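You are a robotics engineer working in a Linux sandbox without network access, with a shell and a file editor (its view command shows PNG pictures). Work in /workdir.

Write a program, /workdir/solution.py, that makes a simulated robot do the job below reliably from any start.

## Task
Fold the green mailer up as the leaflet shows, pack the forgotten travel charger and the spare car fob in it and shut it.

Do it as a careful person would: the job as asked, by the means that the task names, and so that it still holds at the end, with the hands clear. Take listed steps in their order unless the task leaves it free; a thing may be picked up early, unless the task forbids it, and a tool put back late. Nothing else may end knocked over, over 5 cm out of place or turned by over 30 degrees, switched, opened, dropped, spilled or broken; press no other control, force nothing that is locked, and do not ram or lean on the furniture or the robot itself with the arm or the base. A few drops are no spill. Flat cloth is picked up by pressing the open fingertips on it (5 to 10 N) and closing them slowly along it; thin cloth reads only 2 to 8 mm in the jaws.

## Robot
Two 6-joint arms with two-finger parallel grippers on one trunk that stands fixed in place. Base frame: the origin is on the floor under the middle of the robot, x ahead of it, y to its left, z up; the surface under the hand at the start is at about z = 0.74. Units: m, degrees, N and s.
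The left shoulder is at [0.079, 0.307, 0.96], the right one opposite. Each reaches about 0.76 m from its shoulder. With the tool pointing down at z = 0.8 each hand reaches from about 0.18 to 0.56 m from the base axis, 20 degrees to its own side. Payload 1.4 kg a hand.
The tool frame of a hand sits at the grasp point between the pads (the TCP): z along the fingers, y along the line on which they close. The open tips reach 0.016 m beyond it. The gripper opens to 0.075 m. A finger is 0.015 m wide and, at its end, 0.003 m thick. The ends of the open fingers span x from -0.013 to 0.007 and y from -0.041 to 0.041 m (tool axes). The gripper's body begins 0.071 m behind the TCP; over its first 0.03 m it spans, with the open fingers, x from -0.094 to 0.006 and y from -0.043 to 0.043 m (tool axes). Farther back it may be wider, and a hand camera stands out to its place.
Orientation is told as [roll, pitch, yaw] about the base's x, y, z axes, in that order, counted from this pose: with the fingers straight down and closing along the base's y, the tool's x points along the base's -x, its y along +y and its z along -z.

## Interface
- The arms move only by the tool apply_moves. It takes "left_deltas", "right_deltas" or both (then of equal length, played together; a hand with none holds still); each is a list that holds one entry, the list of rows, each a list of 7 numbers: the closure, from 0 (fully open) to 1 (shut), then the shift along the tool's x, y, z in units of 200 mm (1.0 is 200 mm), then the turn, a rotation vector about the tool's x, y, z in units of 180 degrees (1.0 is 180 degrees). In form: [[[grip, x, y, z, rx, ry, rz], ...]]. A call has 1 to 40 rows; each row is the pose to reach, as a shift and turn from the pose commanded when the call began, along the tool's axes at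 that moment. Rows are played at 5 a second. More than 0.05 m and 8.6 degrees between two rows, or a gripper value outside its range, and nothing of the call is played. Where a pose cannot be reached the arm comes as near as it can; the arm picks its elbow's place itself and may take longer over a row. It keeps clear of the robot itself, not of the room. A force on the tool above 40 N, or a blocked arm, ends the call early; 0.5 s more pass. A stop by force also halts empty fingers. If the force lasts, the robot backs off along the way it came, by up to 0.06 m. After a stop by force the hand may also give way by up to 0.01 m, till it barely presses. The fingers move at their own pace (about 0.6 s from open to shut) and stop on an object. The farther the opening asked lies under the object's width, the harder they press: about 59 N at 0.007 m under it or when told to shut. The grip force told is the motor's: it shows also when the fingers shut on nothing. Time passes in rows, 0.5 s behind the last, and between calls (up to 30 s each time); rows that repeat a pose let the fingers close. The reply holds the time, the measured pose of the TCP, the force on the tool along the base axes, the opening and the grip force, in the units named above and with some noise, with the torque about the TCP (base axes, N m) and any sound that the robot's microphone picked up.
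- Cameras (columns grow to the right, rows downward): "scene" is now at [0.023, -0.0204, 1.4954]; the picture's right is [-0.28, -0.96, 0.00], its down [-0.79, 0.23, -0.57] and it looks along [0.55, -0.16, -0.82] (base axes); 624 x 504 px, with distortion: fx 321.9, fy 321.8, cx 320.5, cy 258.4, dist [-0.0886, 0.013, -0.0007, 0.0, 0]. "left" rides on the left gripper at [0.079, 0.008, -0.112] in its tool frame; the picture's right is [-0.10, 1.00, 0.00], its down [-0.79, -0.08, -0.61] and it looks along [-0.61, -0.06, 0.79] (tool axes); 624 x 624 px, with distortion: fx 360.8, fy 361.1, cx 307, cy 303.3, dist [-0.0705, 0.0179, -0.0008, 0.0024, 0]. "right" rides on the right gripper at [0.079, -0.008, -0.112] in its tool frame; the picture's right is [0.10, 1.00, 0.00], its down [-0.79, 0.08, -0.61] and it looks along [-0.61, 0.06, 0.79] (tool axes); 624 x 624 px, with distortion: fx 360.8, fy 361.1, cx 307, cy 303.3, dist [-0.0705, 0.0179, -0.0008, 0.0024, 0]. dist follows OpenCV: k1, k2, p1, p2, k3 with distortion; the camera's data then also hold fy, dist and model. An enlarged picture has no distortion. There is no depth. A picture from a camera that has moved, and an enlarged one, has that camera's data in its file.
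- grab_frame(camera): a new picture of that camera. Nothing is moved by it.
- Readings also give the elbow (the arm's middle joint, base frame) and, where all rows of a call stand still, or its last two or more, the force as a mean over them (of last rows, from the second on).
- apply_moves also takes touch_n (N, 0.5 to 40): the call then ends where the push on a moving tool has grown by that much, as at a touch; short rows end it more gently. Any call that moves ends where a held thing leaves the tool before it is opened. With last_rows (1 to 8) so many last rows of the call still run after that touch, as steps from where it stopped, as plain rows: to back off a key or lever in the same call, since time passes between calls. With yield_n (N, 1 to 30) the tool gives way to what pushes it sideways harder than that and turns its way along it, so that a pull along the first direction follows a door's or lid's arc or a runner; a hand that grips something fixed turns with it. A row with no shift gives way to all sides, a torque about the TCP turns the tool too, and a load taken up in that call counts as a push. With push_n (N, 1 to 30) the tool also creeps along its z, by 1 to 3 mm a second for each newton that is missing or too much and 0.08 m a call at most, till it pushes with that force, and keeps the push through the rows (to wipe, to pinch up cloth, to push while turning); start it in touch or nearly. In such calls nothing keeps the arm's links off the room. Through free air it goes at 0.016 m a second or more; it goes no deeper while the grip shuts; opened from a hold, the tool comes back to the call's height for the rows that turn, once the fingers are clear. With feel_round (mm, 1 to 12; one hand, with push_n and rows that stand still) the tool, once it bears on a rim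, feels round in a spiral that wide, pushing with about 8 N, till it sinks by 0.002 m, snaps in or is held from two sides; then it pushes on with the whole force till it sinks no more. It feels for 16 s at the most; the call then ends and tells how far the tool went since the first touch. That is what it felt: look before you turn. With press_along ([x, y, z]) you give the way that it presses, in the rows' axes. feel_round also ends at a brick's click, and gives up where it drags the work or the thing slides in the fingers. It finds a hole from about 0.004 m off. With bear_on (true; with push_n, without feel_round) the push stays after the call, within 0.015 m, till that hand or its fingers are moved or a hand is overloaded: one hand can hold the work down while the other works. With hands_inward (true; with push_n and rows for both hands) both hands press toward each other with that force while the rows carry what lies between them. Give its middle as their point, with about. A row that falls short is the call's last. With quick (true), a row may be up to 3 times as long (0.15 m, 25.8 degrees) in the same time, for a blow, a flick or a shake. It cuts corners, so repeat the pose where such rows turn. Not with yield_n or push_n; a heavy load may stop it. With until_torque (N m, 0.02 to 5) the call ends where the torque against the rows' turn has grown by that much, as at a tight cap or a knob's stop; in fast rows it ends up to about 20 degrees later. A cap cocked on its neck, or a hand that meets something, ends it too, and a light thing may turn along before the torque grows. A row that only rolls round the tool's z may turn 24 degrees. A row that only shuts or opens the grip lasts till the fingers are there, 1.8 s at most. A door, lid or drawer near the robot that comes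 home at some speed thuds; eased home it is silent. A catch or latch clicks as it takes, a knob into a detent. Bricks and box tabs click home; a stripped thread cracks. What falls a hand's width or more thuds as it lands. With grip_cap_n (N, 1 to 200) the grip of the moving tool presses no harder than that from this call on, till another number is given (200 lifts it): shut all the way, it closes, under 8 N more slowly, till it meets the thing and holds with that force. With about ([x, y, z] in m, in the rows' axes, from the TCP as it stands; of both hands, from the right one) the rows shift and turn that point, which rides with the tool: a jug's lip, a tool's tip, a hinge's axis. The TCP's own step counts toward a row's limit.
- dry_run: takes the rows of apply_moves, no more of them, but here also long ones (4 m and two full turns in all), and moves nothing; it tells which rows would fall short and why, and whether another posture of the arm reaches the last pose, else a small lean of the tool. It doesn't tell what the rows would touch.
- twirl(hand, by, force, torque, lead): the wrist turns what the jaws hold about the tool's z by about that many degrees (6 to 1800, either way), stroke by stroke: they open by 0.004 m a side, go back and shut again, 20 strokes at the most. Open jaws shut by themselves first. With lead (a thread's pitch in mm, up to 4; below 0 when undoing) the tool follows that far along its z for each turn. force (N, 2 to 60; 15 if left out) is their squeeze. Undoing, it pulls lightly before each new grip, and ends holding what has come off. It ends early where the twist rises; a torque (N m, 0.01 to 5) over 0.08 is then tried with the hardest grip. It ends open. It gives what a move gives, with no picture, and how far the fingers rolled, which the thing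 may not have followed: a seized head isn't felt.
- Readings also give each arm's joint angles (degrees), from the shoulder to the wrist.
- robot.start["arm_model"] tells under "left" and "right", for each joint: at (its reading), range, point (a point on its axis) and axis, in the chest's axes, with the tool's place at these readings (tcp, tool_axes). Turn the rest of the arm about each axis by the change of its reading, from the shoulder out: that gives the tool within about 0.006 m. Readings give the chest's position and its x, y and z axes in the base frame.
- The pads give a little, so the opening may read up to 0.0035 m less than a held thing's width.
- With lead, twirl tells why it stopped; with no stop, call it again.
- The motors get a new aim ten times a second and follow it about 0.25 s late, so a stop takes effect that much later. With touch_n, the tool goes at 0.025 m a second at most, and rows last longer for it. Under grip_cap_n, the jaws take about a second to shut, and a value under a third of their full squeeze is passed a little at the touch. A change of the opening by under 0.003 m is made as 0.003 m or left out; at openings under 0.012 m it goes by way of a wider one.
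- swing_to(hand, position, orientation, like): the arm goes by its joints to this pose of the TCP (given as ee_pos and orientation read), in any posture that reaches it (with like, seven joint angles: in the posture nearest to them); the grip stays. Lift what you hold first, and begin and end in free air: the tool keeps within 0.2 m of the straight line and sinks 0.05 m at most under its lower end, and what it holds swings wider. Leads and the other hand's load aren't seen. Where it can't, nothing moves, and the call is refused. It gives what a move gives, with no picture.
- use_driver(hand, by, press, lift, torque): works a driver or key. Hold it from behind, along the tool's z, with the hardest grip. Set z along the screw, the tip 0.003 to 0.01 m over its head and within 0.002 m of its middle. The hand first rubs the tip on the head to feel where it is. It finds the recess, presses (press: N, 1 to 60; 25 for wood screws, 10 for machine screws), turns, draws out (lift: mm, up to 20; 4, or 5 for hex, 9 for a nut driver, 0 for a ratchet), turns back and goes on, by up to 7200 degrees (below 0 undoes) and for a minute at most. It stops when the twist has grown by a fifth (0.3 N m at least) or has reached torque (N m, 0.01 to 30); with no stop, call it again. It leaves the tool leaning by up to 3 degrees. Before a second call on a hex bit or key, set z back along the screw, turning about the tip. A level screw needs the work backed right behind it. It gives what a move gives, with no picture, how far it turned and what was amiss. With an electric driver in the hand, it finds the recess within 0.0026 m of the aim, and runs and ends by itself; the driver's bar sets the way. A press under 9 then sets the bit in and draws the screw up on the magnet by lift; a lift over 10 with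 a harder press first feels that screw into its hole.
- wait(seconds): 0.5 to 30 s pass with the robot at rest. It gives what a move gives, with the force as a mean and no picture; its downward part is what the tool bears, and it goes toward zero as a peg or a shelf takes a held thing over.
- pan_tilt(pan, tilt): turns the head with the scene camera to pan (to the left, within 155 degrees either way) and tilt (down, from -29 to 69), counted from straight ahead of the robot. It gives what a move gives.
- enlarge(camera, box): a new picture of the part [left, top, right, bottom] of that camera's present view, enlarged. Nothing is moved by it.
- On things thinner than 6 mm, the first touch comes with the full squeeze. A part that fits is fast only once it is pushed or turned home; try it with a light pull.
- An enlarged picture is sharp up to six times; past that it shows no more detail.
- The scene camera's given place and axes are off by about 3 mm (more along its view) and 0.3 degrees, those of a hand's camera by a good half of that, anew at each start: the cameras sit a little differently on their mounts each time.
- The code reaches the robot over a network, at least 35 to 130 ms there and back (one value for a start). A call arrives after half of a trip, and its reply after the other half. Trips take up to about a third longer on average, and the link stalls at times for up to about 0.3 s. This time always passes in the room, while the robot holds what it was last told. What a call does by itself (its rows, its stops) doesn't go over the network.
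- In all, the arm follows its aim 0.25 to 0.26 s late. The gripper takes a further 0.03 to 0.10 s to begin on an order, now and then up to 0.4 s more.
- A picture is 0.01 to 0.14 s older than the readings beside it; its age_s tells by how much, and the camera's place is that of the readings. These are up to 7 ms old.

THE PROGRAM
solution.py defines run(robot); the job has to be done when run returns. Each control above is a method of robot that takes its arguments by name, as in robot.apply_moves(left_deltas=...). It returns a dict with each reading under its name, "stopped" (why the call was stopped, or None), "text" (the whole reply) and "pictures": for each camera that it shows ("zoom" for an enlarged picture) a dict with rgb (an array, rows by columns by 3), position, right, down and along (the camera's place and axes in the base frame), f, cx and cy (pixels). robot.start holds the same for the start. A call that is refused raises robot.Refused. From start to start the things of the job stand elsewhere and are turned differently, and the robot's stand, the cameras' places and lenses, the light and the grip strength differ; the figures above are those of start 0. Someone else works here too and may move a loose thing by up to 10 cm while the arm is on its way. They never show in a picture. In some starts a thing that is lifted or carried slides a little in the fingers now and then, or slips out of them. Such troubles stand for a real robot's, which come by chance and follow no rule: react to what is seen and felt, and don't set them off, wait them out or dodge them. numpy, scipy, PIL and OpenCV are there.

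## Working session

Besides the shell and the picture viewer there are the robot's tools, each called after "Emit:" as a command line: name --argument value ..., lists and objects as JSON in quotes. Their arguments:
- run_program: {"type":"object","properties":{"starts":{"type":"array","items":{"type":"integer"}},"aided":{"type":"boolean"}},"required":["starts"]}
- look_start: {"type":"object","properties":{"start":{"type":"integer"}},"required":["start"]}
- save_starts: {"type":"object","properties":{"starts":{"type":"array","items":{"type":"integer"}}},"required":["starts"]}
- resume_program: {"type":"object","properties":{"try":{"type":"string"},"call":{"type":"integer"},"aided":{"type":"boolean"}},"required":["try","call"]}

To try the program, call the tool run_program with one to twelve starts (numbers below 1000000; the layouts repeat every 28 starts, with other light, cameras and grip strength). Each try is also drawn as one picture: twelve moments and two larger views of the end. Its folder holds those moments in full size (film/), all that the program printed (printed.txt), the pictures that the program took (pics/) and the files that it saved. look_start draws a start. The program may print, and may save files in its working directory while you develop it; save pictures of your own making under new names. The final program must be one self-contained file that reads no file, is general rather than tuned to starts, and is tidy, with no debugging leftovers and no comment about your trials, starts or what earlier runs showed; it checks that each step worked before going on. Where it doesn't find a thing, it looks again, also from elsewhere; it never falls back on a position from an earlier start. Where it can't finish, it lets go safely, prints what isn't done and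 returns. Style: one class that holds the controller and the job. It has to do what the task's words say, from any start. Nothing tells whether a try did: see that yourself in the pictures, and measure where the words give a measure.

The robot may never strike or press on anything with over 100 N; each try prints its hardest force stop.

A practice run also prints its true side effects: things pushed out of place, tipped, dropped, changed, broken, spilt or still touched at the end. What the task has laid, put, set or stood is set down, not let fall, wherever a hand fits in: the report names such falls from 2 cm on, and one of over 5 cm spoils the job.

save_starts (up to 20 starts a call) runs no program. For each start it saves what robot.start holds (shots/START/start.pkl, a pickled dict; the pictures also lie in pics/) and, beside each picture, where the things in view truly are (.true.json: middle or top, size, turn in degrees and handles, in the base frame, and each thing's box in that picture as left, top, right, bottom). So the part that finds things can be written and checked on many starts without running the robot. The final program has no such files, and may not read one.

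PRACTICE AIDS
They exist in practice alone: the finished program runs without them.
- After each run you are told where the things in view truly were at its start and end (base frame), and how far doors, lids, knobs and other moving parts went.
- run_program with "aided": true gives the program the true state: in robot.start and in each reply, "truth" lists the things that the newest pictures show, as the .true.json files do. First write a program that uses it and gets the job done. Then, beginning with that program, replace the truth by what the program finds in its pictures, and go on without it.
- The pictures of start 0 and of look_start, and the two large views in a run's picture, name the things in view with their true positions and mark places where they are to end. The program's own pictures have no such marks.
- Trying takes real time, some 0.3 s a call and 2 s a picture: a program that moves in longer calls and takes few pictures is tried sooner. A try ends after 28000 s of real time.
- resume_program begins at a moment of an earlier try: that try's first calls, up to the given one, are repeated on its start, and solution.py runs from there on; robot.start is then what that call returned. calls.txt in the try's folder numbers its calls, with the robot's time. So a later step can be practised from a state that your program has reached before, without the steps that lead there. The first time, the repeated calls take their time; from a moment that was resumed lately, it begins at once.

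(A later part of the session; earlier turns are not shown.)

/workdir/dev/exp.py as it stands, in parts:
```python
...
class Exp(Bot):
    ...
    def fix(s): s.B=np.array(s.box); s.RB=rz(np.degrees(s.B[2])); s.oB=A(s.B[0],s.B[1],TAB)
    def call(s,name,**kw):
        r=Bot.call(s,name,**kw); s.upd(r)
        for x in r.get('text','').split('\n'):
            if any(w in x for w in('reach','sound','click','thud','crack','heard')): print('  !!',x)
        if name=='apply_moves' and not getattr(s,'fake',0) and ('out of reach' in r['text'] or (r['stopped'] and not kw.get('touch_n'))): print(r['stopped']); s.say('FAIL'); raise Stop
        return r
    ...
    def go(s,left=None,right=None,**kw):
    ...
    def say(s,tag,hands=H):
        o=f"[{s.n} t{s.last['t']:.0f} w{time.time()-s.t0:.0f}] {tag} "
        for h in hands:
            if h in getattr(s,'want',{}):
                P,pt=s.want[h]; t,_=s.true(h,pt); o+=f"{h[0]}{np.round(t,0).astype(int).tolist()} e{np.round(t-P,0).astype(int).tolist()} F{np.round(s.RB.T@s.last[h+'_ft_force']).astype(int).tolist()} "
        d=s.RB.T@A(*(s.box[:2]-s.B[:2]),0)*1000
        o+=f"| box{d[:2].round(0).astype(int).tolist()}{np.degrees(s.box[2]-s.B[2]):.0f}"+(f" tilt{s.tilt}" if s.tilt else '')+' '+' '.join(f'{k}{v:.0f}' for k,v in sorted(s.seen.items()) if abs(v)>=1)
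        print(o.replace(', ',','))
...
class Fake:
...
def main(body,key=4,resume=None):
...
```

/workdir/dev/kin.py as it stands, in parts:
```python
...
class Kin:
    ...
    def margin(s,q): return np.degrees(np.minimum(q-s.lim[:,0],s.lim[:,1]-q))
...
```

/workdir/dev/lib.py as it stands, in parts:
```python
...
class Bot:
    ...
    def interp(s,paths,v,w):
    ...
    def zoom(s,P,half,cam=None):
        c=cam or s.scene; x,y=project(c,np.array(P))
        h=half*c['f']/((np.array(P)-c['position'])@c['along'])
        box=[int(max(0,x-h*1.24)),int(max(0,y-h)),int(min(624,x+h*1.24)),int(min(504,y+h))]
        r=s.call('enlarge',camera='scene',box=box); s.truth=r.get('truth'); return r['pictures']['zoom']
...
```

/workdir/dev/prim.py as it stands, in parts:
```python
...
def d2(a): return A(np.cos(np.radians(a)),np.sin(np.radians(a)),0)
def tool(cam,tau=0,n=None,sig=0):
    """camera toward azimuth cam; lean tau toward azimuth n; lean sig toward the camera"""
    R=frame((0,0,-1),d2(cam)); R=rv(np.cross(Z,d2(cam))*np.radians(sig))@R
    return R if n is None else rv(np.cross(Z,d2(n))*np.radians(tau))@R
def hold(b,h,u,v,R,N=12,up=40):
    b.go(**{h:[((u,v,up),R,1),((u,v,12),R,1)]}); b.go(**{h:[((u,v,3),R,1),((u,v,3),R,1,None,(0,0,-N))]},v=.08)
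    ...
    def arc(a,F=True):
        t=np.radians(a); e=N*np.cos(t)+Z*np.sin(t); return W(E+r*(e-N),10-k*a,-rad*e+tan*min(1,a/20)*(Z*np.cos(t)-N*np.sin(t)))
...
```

```bash
cd /workdir
cat >> dev/prim.py <<'E'
def front_arc(b,a,F=True,u=60,sig=25,tau=20):
    N=d2(-90); t=np.radians(a); e=N*np.cos(t)+Z*np.sin(t); tg=Z*np.cos(t)-N*np.sin(t); c=np.interp(a,[12,30,70],[9,12,22])
    up=e if a+tau>90 else N*np.sin(np.radians(tau))+Z*np.cos(np.radians(tau)); R=tool(0,tau,-90,sig)
    return (A(u,-57.5,1.5)+67*e-1.5*tg-c*up,R,0,(.005,.0375*np.sign(R[:,1]@N),TIP),(np.interp(a,[12,25],[0,2.5])*tg-np.interp(a,[30,55],[4,0])*e) if F else None)
E
cat > solution.py <<'E'
import sys; sys.path.insert(0,'/workdir/dev')
from prim import *
def body(b):
    b.fix(); W=front_arc(b,12,False); off=lambda W,d:(W[0]+d,*W[1:])
    b.go(left=[((-55,15,60),tool(180,sig=40),1)],right=[off(W,A(0,-10,30))])
    hold(b,'left',-55,15,tool(180,sig=40),18); b.say('hold')
    b.go(right=[off(W,A(0,-10,0)),W,front_arc(b,12)],v=.06); b.say('engage',['right'])
    for aa in ((20,30),(40,50,60),(75,90),(105,120)):
        b.go(right=[front_arc(b,a) for a in aa],v=.08); b.say('fold%d'%aa[-1],['right'])
    def back(top): b.go(right=[front_arc(b,a,False) for a in np.linspace(top,45,5)],v=.1); b.say('   back',['right'])
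    def fwd(top): b.go(right=[front_arc(b,a) for a in np.linspace(45,top,6)],v=.1); b.say('fold%d'%top,['right'])
    back(120); fwd(120); b.call('wait',seconds=8); b.say('wait',['right']); back(120)
    fwd(135); back(135); fwd(150); b.zoom(b.oB+b.RB@A(0,-.05,0.02),.16); back(140); fwd(150); b.call('wait',seconds=8); back(140)
run=main(body,4,('023',13))
if __name__=='__main__':
    os.chdir('/tmp'); run(Fake(4))
E
python3 solution.py 2>&1| grep -E "IK|reach|Error"; tail -3 runs/023_start4/calls.txt
```

```text
11 19.5 s apply_moves
12 20.8 s apply_moves
13 20.9 s enlarge
```

Emit:
resume_program --try "023_start4" --call 13 --aided true

```text
start 4: the program ran to its end; ended at 69 s after 21 calls; force stops 0; side effects: lp box is still touched; picture: runs/024_start4/film.png
truly, at the start (base frame, m): green mailer middle [0.38, -0.023, 0.741], turned -94.0 degrees; forgotten travel charger middle [0.517, 0.191, 0.75], turned -83.0 degrees; green mailer inside top [0.384, -0.023, 0.743], turned -94.0 degrees; spare car fob middle [0.415, -0.405, 0.748], turned -149.0 degrees; green mailer right inner wall middle [0.367, -0.226, 0.741], turned to 0.0 degrees (shut 90.0, open 0.0); green mailer right wall top middle [0.37, -0.19, 0.741], turned to 0.0 degrees (shut 90.0, open 0.0); green mailer right outer wall middle [0.372, -0.153, 0.741], turned to -0.0 degrees (shut 90.0, open 0.0); green mailer right front ear middle [0.283, -0.136, 0.741], turned to -0.0 degrees (shut 90.0, open 0.0); green mailer right back ear middle [0.462, -0.147, 0.741], turned to 0.0 degrees (shut 90.0, open 0.0); green mailer front wall middle [0.29, -0.017, 0.741], turned to 0.0 degrees (shut 90.0, open 0.0); green mailer right lid wing middle [0.553, -0.144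, 0.741], turned to 0.0 degrees (shut 90.0, open 0.0); green mailer back wall middle [0.471, -0.029, 0.741], turned to -0.0 degrees (shut 90.0, open 0.0); green mailer left inner wall middle [0.393, 0.18, 0.741], turned to 0.0 degrees (shut 90.0, open 0.0); green mailer lid middle [0.56, -0.035, 0.741], turned to -0.0 degrees (shut 90.0, open 0.0); green mailer left wall top middle [0.391, 0.143, 0.741], turned to 0.0 degrees (shut 90.0, open 0.0); green mailer left front ear middle [0.298, 0.101, 0.741], turned to -0.0 degrees (shut 90.0, open 0.0)
truly, at the end (base frame, m): green mailer middle [0.411, -0.025, 0.741], turned -79.0 degrees; forgotten travel charger middle [0.517, 0.191, 0.75], turned -83.0 degrees; green mailer inside top [0.415, -0.024, 0.743], turned -79.0 degrees; green mailer left outer wall middle [0.386, 0.102, 0.742], turned to 0.0 degrees (shut 90.0, open 0.0); green mailer front wall middle [0.323, -0.042, 0.751], turned to 16.4 degrees (shut 90.0, open 0.0); green mailer left back ear middle [0.476, 0.108, 0.742], turned to 0.1 degrees (shut 90.0, open 0.0); green mailer left wall top middle [0.379, 0.138, 0.742], turned to -0.1 degrees (shut 90.0, open 0.0); green mailer right front ear middle [0.347, -0.159, 0.751], turned to 0.0 degrees (shut 90.0, open 0.0); green mailer back wall middle [0.5, -0.008, 0.741], turned to 0.0 degrees (shut 90.0, open 0.0); green mailer left front ear middle [0.301, 0.074, 0.751], turned to 0.0 degrees (shut 90.0, open 0.0); green mailer left inner wall middle [0.372, 0.174, 0.742], turned to -0.0 degrees (shut 90.0, open 0.0); green mailer right outer wall middle [0.436, -0.153, 0.742], turned to 0.1 degrees (shut 90.0, open 0.0); green mailer left lid wing middle [0.567, 0.117, 0.742], turned to 0.0 degrees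 (shut 90.0, open 0.0); green mailer right wall top middle [0.443, -0.189, 0.742], turned to -0.1 degrees (shut 90.0, open 0.0); green mailer lid middle [0.588, 0.01, 0.742], turned to -0.0 degrees (shut 90.0, open 0.0); green mailer right back ear middle [0.522, -0.124, 0.742], turned to 0.1 degrees (shut 90.0, open 0.0)
truly, parts that move: green mailer right inner wall turns from 90 (shut) to 0 (open) degrees: 0 at the start, -0.1 to 0 on the way, -0.1 at the end; green mailer right wall top turns from 90 (shut) to 0 (open) degrees: 0 at the start, -0.1 to 0 on the way, -0.1 at the end; green mailer right outer wall turns from 90 (shut) to 0 (open) degrees: -0 at the start, -0 to 0.7 on the way, 0.1 at the end; green mailer right front ear turns from 90 (shut) to 0 (open) degrees: -0 at the start, -0 to -0 on the way, 0 at the end; green mailer right back ear turns from 90 (shut) to 0 (open) degrees: 0 at the start, 0 to 0.2 on the way, 0.1 at the end; green mailer front wall turns from 90 (shut) to 0 (open) degrees: 0 at the start, 0 to 40.4 on the way, 16.4 at the end; green mailer right lid wing turns from 90 (shut) to 0 (open) degrees: 0 at the start, 0 to 0 on the way, 0 at the end; green mailer back wall turns from 90 (shut) to 0 (open) degrees: -0 at the start, -0.1 to -0 on the way, 0 at the end
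[17 t28 w12] hold l[-54,11,0] e[1,-4,-3] F[0,0,20] r[61,-131,35] e[1,-1,0] F[0,1,1] | box[0,0]0 F12
[18 t30 w17] engage r[61,-120,7] e[1,0,1] F[-1,-3,1] | box[0,0]0 F12
[19 t31 w20] fold30 r[62,-113,20] e[2,-1,-2] F[1,-4,-2] | box[0,1]1 F24
[20 t32 w23] fold60 r[68,-98,34] e[8,-13,-6] F[2,-4,-2] | box[2,6]4 F38
[21 t34 w27] fold90 r[77,-81,35] e[17,-22,-11] F[3,-7,-1] | box[2,16]9 F40
[22 t34 w31] fold120 r[84,-74,24] e[24,-38,-17] F[3,-6,1] | box[0,26]14 F29
[23 t36 w35]    back r[59,-101,32] e[-1,0,-1] F[0,0,1] | box[0,26]14 F16
[24 t38 w38] fold120 r[60,-24,44] e[0,12,3] F[1,-2,1] | box[0,26]14 F16
[25 t47 w49] wait r[60,-24,44] e[0,12,3] F[0,0,0] | box[0,26]14 F16
[26 t49 w53]    back r[60,-101,34] e[0,-1,1] F[0,1,-1] | box[0,26]14 F16
[27 t51 w56] fold135 r[62,-21,35] e[2,6,1] F[1,0,1] | box[0,26]14 F16
[28 t52 w59]    back r[60,-101,32] e[0,-1,-1] F[-1,1,0] | box[0,26]14 F16
[29 t55 w63] fold150 r[63,-19,22] e[3,0,-3] F[1,-2,0] | box[0,26]14 F16
[31 t57 w67]    back r[60,-102,31] e[0,-1,-2] F[0,2,1] | box[0,26]14 F16
[32 t59 w70] fold150 r[65,-17,23] e[5,2,-3] F[1,0,2] | box[0,26]14 F16
[34 t69 w86]    back r[60,-100,33] e[0,1,0] F[-1,3,-1] | box[0,26]14 F16
```

```bash
cd /workdir; cat >> dev/prim.py <<'E'
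def front_arc(b,a,F=True,u=32,sig=33,tau=20):
    N=d2(-90); t=np.radians(a); e=N*np.cos(t)+Z*np.sin(t); tg=Z*np.cos(t)-N*np.sin(t); c=np.interp(a,[12,70,100],[9,10,18])
    R=tool(0,tau,-90,sig); up=e if a+tau>90 else N*np.sin(np.radians(tau))+Z*np.cos(np.radians(tau))
    return (A(u,-57.5,1.5)+67*e-1.5*tg-c*up,R,0,(.005,.0375*np.sign(R[:,1]@N),TIP),(np.interp(a,[12,25],[0,2.5])*tg-np.interp(a,[25,55],[2.5,0])*e) if F else None)
E
cat > solution.py <<'E'
import sys; sys.path.insert(0,'/workdir/dev')
from prim import *
def body(b):
    b.fix(); W=front_arc(b,12,False); off=lambda W,d:(W[0]+d,*W[1:])
    b.go(left=[((-35,25,60),tool(180,sig=40),1)],right=[off(W,A(0,-10,30))])
    hold(b,'left',-35,25,tool(180,sig=40),18); b.say('hold')
    b.go(right=[off(W,A(0,-10,0)),W,front_arc(b,12)],v=.06); b.say('engage',['right'])
    for aa in ((20,30),(40,50,60),(75,90),(105,120)):
        b.go(right=[front_arc(b,a) for a in aa],v=.08); b.say('fold%d'%aa[-1],['right'])
        if not b.fake and b.ang['F']<aa[-1]-25: raise Stop
    def back(top): b.go(right=[front_arc(b,a,False) for a in np.linspace(top,45,5)],v=.1); b.say('   back',['right'])
    def fwd(top): b.go(right=[front_arc(b,a) for a in np.linspace(45,top,6)],v=.1); b.say('fold%d'%top,['right'])
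    back(120); fwd(120); b.call('wait',seconds=8); b.say('wait',['right']); back(120)
    fwd(135); back(135); fwd(150); b.zoom(b.oB+b.RB@A(0,-.05,0.02),.16); back(140); fwd(150); b.call('wait',seconds=8); back(140)
run=main(body,4,('023',13))
if __name__=='__main__':
    os.chdir('/tmp'); run(Fake(4))
E
python3 solution.py 2>&1| grep -E "IK|reach|Error"
```

```text
(no output)
```

Emit:
resume_program --try "023_start4" --call 13 --aided true

```text
start 4: the program ran to its end; ended at 72 s after 21 calls; force stops 0; side effects: lp box is still touched; picture: runs/025_start4/film.png
truly, at the start (base frame, m): green mailer middle [0.38, -0.023, 0.741], turned -94.0 degrees; forgotten travel charger middle [0.517, 0.191, 0.75], turned -83.0 degrees; green mailer inside top [0.384, -0.023, 0.743], turned -94.0 degrees; spare car fob middle [0.415, -0.405, 0.748], turned -149.0 degrees; green mailer right inner wall middle [0.367, -0.226, 0.741], turned to 0.0 degrees (shut 90.0, open 0.0); green mailer right wall top middle [0.37, -0.19, 0.741], turned to 0.0 degrees (shut 90.0, open 0.0); green mailer right outer wall middle [0.372, -0.153, 0.741], turned to -0.0 degrees (shut 90.0, open 0.0); green mailer right front ear middle [0.283, -0.136, 0.741], turned to -0.0 degrees (shut 90.0, open 0.0); green mailer right back ear middle [0.462, -0.147, 0.741], turned to 0.0 degrees (shut 90.0, open 0.0); green mailer front wall middle [0.29, -0.017, 0.741], turned to 0.0 degrees (shut 90.0, open 0.0); green mailer right lid wing middle [0.553, -0.144, 0.741], turned to 0.0 degrees (shut 90.0, open 0.0); green mailer back wall middle [0.471, -0.029, 0.741], turned to -0.0 degrees (shut 90.0, open 0.0); green mailer left inner wall middle [0.393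, 0.18, 0.741], turned to 0.0 degrees (shut 90.0, open 0.0); green mailer lid middle [0.56, -0.035, 0.741], turned to -0.0 degrees (shut 90.0, open 0.0); green mailer left wall top middle [0.391, 0.143, 0.741], turned to 0.0 degrees (shut 90.0, open 0.0); green mailer left front ear middle [0.298, 0.101, 0.741], turned to -0.0 degrees (shut 90.0, open 0.0)
truly, at the end (base frame, m): green mailer middle [0.386, -0.025, 0.741], turned -92.0 degrees; forgotten travel charger middle [0.517, 0.191, 0.75], turned -83.0 degrees; green mailer inside top [0.39, -0.025, 0.743], turned -92.0 degrees; green mailer front wall middle [0.325, -0.022, 0.775], turned to 83.7 degrees (shut 90.0, open 0.0); green mailer left outer wall middle [0.391, 0.105, 0.742], turned to 0.0 degrees (shut 90.0, open 0.0); green mailer back wall middle [0.477, -0.028, 0.741], turned to 0.0 degrees (shut 90.0, open 0.0); green mailer right front ear middle [0.32, -0.141, 0.773], turned to -0.9 degrees (shut 90.0, open 0.0); green mailer left back ear middle [0.48, 0.091, 0.742], turned to 0.0 degrees (shut 90.0, open 0.0); green mailer left front ear middle [0.329, 0.096, 0.773], turned to -0.9 degrees (shut 90.0, open 0.0); green mailer left wall top middle [0.392, 0.142, 0.742], turned to -0.0 degrees (shut 90.0, open 0.0); green mailer right outer wall middle [0.381, -0.154, 0.742], turned to 0.1 degrees (shut 90.0, open 0.0); green mailer left inner wall middle [0.393, 0.178, 0.742], turned to -0.0 degrees (shut 90.0, open 0.0); green mailer lid middle [0.566, -0.031, 0.742], turned to -0.0 degrees (shut 90.0, open 0.0); green mailer right wall top middle [0.38, -0.191, 0.742], turned to -0.1 degrees (shut 90.0, open 0.0); green mailer left lid wing middle [0.57, 0.079, 0.742], turned to 0.0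 degrees (shut 90.0, open 0.0); green mailer right back ear middle [0.471, -0.146, 0.742], turned to 0.1 degrees (shut 90.0, open 0.0)
truly, parts that move: green mailer right inner wall turns from 90 (shut) to 0 (open) degrees: 0 at the start, -0.1 to 0 on the way, -0.1 at the end; green mailer right wall top turns from 90 (shut) to 0 (open) degrees: 0 at the start, -0.1 to 0 on the way, -0.1 at the end; green mailer right outer wall turns from 90 (shut) to 0 (open) degrees: -0 at the start, -0 to 0.4 on the way, 0.1 at the end; green mailer right front ear turns from 90 (shut) to 0 (open) degrees: -0 at the start, -12.4 to -0 on the way, -0.9 at the end; green mailer right back ear turns from 90 (shut) to 0 (open) degrees: 0 at the start, 0 to 0.1 on the way, 0.1 at the end; green mailer front wall turns from 90 (shut) to 0 (open) degrees: 0 at the start, 0 to 141 on the way, 83.7 at the end; green mailer right lid wing turns from 90 (shut) to 0 (open) degrees: 0 at the start, 0 to 0 on the way, 0 at the end; green mailer back wall turns from 90 (shut) to 0 (open) degrees: -0 at the start, -0 to -0 on the way, 0 at the end
[17 t28 w14] hold l[-36,21,-1] e[-1,-4,-4] F[0,-1,20] r[33,-131,35] e[1,-1,-1] F[0,1,0] | box[0,0]0 F12
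[18 t30 w18] engage r[33,-121,7] e[1,-1,2] F[0,-3,0] | box[0,0]0 F12
[19 t31 w20] fold30 r[33,-115,24] e[1,-2,-1] F[1,-3,-3] | box[0,0]0 F27
[20 t33 w24] fold60 r[34,-98,44] e[2,-9,-5] F[3,-4,-2] | box[1,1]1 F49
[21 t34 w27] fold90 r[33,-71,51] e[1,-12,-2] F[1,-5,0] | box[1,1]1 F74
[22 t35 w29] fold120 r[32,-50,42] e[0,-16,-3] F[1,-5,1] | box[1,1]1 F100
[23 t37 w33]    back r[30,-102,40] e[-2,0,1] F[-1,2,-1] | box[1,1]1 F49
[24 t39 w39] fold120 r[28,-30,50] e[-4,5,5] F[2,-3,4] | box[1,1]1 F121
[25 t47 w55] wait r[28,-29,50] e[-4,5,6] F[0,-2,3] | box[1,1]1 F121
[26 t49 w60]    back r[32,-102,42] e[0,0,3] F[1,1,0] | box[1,1]1 F70
[27 t51 w64] fold135 r[28,-23,41] e[-4,1,4] F[0,-4,1] | box[1,1]1 F133
[28 t53 w67]    back r[31,-102,41] e[-1,1,2] F[0,0,0] | box[1,1]1 F73
[29 t56 w71] fold150 r[18,-16,39] e[-14,0,12] F[1,-4,9] | box[1,1]1 F139 LFE-7 RFE-7
[31 t58 w77]    back r[30,-102,40] e[-2,1,1] F[0,1,2] | box[1,1]1 F76 LFE-1 RFE-1
[32 t61 w84] fold150 r[28,-16,38] e[-4,0,10] F[3,-4,9] | box[1,1]1 F140 LFE-9 RFE-9
[34 t72 w100]    back r[32,-101,41] e[0,2,2] F[1,1,1] | box[1,1]1 F84
```

```bash
cd /workdir
cat > dev/model.py <<'E'
from exp import *
def mir(p): return [(-u,v) for u,v in p][::-1]
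def flipv(p): return [(u,-v) for u,v in p][::-1]
def sym(p): return p+mir(p)
EAR=[(93,60.5),(142.5,60.5),(145.8,64),(145.8,107.5),(121,121),(93,122.5)]
WING=[(84.8,126.5),(95,127.5),(105,132),(115,139.5),(125,150),(134,161),(142.3,173.5),(142.3,208.5),(84.8,228.5)]
PAN={'0':(None,None,None,sym([(96.2,-57.5),(96.2,57.5)])),
 'F':('0',(0,-57.5),(0,-1),sym([(93,-124.5),(93,-57.5)])),'B':('0',(0,57.5),(0,1),sym([(93,57.5),(93,124.6)])),
 'L':('B',(0,124.6),(0,1),sym([(84.8,124.6),(84.8,236.3)])),'T':('L',(0,236.3),(0,1),sym([(80,236.3)]+arc((60,276),20,0,90,4)))}
for S,k in(('R',1),('L',-1)):
    m=(lambda p:p) if k>0 else mir
    PAN[S+'FE']=('F',(93*k,0),(k,0),m(flipv(EAR))); PAN[S+'BE']=('B',(93*k,0),(k,0),m(EAR)); PAN[S+'W']=('L',(84.8*k,0),(k,0),m(WING))
    PAN[S+'O']=('0',(96.2*k,0),(k,0),m([(96.2,-58.5),(163.3,-58.5),(163.3,58.5),(96.2,58.5)]))
    PAN[S+'T']=(S+'O',(163.3*k,0),(k,0),m([(163.3,-54.7),(170.2,-54.7),(170.2,54.7),(163.3,54.7)]))
    PAN[S+'I']=(S+'T',(170.2*k,0),(k,0),m([(170.2,-54.7),(234.5,-51.5),(234.5,51.5),(170.2,54.7)]))
def frames(ang):
    T={}
    for n,(par,p,o,_) in PAN.items():
        if par is None: T[n]=(np.eye(3),np.zeros(3)); continue
        R=rv(np.cross(A(*o,0),[0,0,1])*np.radians(ang.get(n,0))); p=A(*p,1.5); Rp,tp=T[par]; T[n]=(Rp@R,Rp@(p-R@p)+tp)
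    return T
def at(ang,n,u,v,z=0): R,t=frames(ang)[n]; return R@A(u,v,z)+t
def hand_pts(w):
    P=[];L=[]
    for sg in(1,-1):
        for s_ in np.arange(0,88,4.):
            for x in np.linspace(-5-min(s_,65),6,int(4+s_/6)):
                for y in(0,np.interp(s_,[0,30,75],[3,7,25])): P.append((x,sg*(w/2+y),16-s_)); L.append('tip' if s_<10 else 'fin')
    for x in np.linspace(-94,6,12):
        for y in np.linspace(-43,43,10):
            for z in(-71,-86,-101): P.append((x,y,z)); L.append('body')
    for a in np.arange(0,6.28,.4):
        for z in np.arange(-230,-100,12): P.append((-45+32*np.cos(a),32*np.sin(a),z)); L.append('wrist')
    for x in np.arange(6,70,8): P.append((x,0,-105)); L.append('stick')
    for x in(64,79,94):
        for y in(-20,0,20):
            for z in(-100,-128): P.append((x,y,z)); L.append('cam')
    return np.array(P),np.array(L)
def poly_d(poly,Q):
    a=np.array(poly,float); e=np.roll(a,-1,0)-a; d=Q[:,None]-a; t=np.clip((d*e).sum(-1)/(e*e).sum(-1),0,1)
    dist=np.linalg.norm(d-t[...,None]*e,axis=-1).min(1); c=e[:,0]*d[...,1]-e[:,1]*d[...,0]
    return np.where((c>=0).all(1)|(c<=0).all(1),0,dist)
def cloud(W,w=None):
    P,R,g=W[:3]; pt=W[3] if len(W)>3 and W[3] is not None else (0,0,TIP); X,L=hand_pts(75*(1-g) if w is None else w)
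    return np.array(P)+(X-np.array(pt)*1000)@R.T,L
def clear(W,ang,lim=8,w=None):
    X,L=cloud(W,w); o=[]
    for n,(R,t) in frames(ang).items():
        Y=(X-t)@R; d=np.hypot(poly_d(PAN[n][3],Y[:,:2]),Y[:,2]-1.5)-1.5
        for part in('tip','fin','body','wrist','stick','cam'):
            m=d[L==part].min()
            if m<lim: o.append(f'{n}/{part}:{m:.0f}')
    i=X[:,2].argmin()
    if L[i]!='tip' and X[i,2]<lim: o.append(f'table/{L[i]}:{X[i,2]:.0f}')
    return ' '.join(o)
_st=pickle.load(open('/workdir/shots/4/start.pkl','rb')); _K={h:Kin(_st,h) for h in H}
def reach(h,W,xc,yc=0,yaw=-90):
    P,R,g=W[:3]; pt=W[3] if len(W)>3 and W[3] is not None else (0,0,TIP); RB=rz(yaw); R=RB@R; p=A(xc,yc,TAB)+RB@np.array(P)/1000-R@np.array(pt)
    q,e=_K[h].ik(p,R,it=80); m=_K[h].margin(q); X=A(xc,yc,TAB)+cloud(W)[0]@RB.T/1000; near=X[(X[:,2]<.90),0].min()
    return ('far' if e>1e-3 else f'j{m.argmin()}:{m.min():.0f}')+(f' near{near:.3f}' if near<.17 else '')
E
cat > tmp/w2.py <<'E'
import sys; sys.path.insert(0,'/workdir/dev')
from prim import *; from model import *
for xc in (.36,.39,.42,.44):
    print(xc,[(sig,[reach('right',((69,90,3),tool(-90,t,0,sig),0,(0,-.039,TIP)),xc) for t in (10,-15,-24)]) for sig in (10,20,30)])
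for th,az,u,r,E in ((0,-45,135,40,15),(8,-45,110,45,40),(25,-40,95,45,45),(40,-25,85,48,40),(55,-10,80,50,30),(75,-5,78,50,15),(90,0,75,50,0),(115,0,75,50,0),(140,0,75,50,0)):
    ang=dict(F=84,B=th,RBE=E); P=at(ang,'B',u,57.5+r,-4); P[2]=max(P[2],4); W=(P,tool(az-90,58,az),1)
    print(th,[reach('right',W,xc) for xc in(.36,.39,.42,.44)],clear(W,ang))
E
python3 tmp/w2.py
```

```text
0.36 [(10, ['j3:54', 'j3:24', 'far']), (20, ['j3:69', 'j3:43', 'j3:31']), (30, ['j2:62', 'j4:58', 'j3:49'])]
0.39 [(10, ['j3:48', 'j3:9', 'far']), (20, ['j3:65', 'j3:38', 'j3:24']), (30, ['j2:69', 'j3:56', 'j3:46'])]
0.42 [(10, ['j3:41', 'far', 'far']), (20, ['j3:60', 'j3:30', 'far']), (30, ['j1:69', 'j3:53', 'j3:41'])]
0.44 [(10, ['j3:34', 'far', 'far']), (20, ['j3:56', 'far', 'far']), (30, ['j1:66', 'j3:49', 'j3:37'])]
0 ['j2:33', 'j3:40', 'j3:46', 'j3:50'] RBE/tip:-1 RBE/fin:-1
8 ['j3:34', 'j3:40', 'j3:46', 'j3:49'] RFE/cam:7 RBE/tip:5 RBE/fin:-1
25 ['j2:37', 'j2:45', 'j3:51', 'j4:53'] B/tip:-0 B/fin:6 RBE/tip:-1 RBE/fin:-1
40 ['j4:43', 'j4:43', 'j4:42', 'j4:42'] B/tip:-1 B/fin:1 RBE/tip:0 RBE/fin:-1 RW/fin:4
55 ['j4:34', 'j4:34', 'j4:34', 'j4:34'] B/tip:-1 B/fin:-1 L/fin:7 RBE/tip:4 RBE/fin:-1 RW/fin:-1 RW/body:1
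75 ['j4:33', 'j4:32', 'j4:32', 'j4:32'] B/tip:-1 B/fin:-1 L/fin:5 RBE/tip:5 RBE/fin:-1 RW/fin:-1 RW/body:-1
90 ['j4:31', 'j4:31', 'j4:31', 'j4:31'] B/tip:-1 B/fin:-1 L/tip:8 L/fin:3 RBE/tip:8 RBE/fin:-1 RW/fin:-1 RW/body:-1
115 ['j4:31', 'j4:31', 'j4:31', 'j4:31'] B/tip:-1 B/fin:-0 L/tip:7 L/fin:5 RBE/tip:8 RBE/fin:1 RW/fin:6
140 ['j4:32', 'j4:31', 'j4:31', 'j4:31'] B/tip:-1 B/fin:2 RBE/tip:8 RBE/fin:4
```

```bash
cd /workdir; ls; ls dev; wc -l dev/*.py; cat solution.py
```

```text
dev
pics
runs
shots
solution.py
start0
tmp
__pycache__
blank.py
cal4.pkl
dry.pkl
exp.py
kin.py
lib.py
model.py
mont.py
prim.py
   73 dev/blank.py
  114 dev/exp.py
   30 dev/kin.py
   70 dev/lib.py
   60 dev/model.py
   10 dev/mont.py
   46 dev/prim.py
  403 total
import sys; sys.path.insert(0,'/workdir/dev')
from prim import *
def body(b):
    b.fix(); W=front_arc(b,12,False); off=lambda W,d:(W[0]+d,*W[1:])
    b.go(left=[((-35,25,60),tool(180,sig=40),1)],right=[off(W,A(0,-10,30))])
    hold(b,'left',-35,25,tool(180,sig=40),18); b.say('hold')
    b.go(right=[off(W,A(0,-10,0)),W,front_arc(b,12)],v=.06); b.say('engage',['right'])
    for aa in ((20,30),(40,50,60),(75,90),(105,120)):
        b.go(right=[front_arc(b,a) for a in aa],v=.08); b.say('fold%d'%aa[-1],['right'])
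        if not b.fake and b.ang['F']<aa[-1]-25: raise Stop
    def back(top): b.go(right=[front_arc(b,a,False) for a in np.linspace(top,45,5)],v=.1); b.say('   back',['right'])
    def fwd(top): b.go(right=[front_arc(b,a) for a in np.linspace(45,top,6)],v=.1); b.say('fold%d'%top,['right'])
    back(120); fwd(120); b.call('wait',seconds=8); b.say('wait',['right']); back(120)
    fwd(135); back(135); fwd(150); b.zoom(b.oB+b.RB@A(0,-.05,0.02),.16); back(140); fwd(150); b.call('wait',seconds=8); back(140)
run=main(body,4,('023',13))
if __name__=='__main__':
    os.chdir('/tmp'); run(Fake(4))
```

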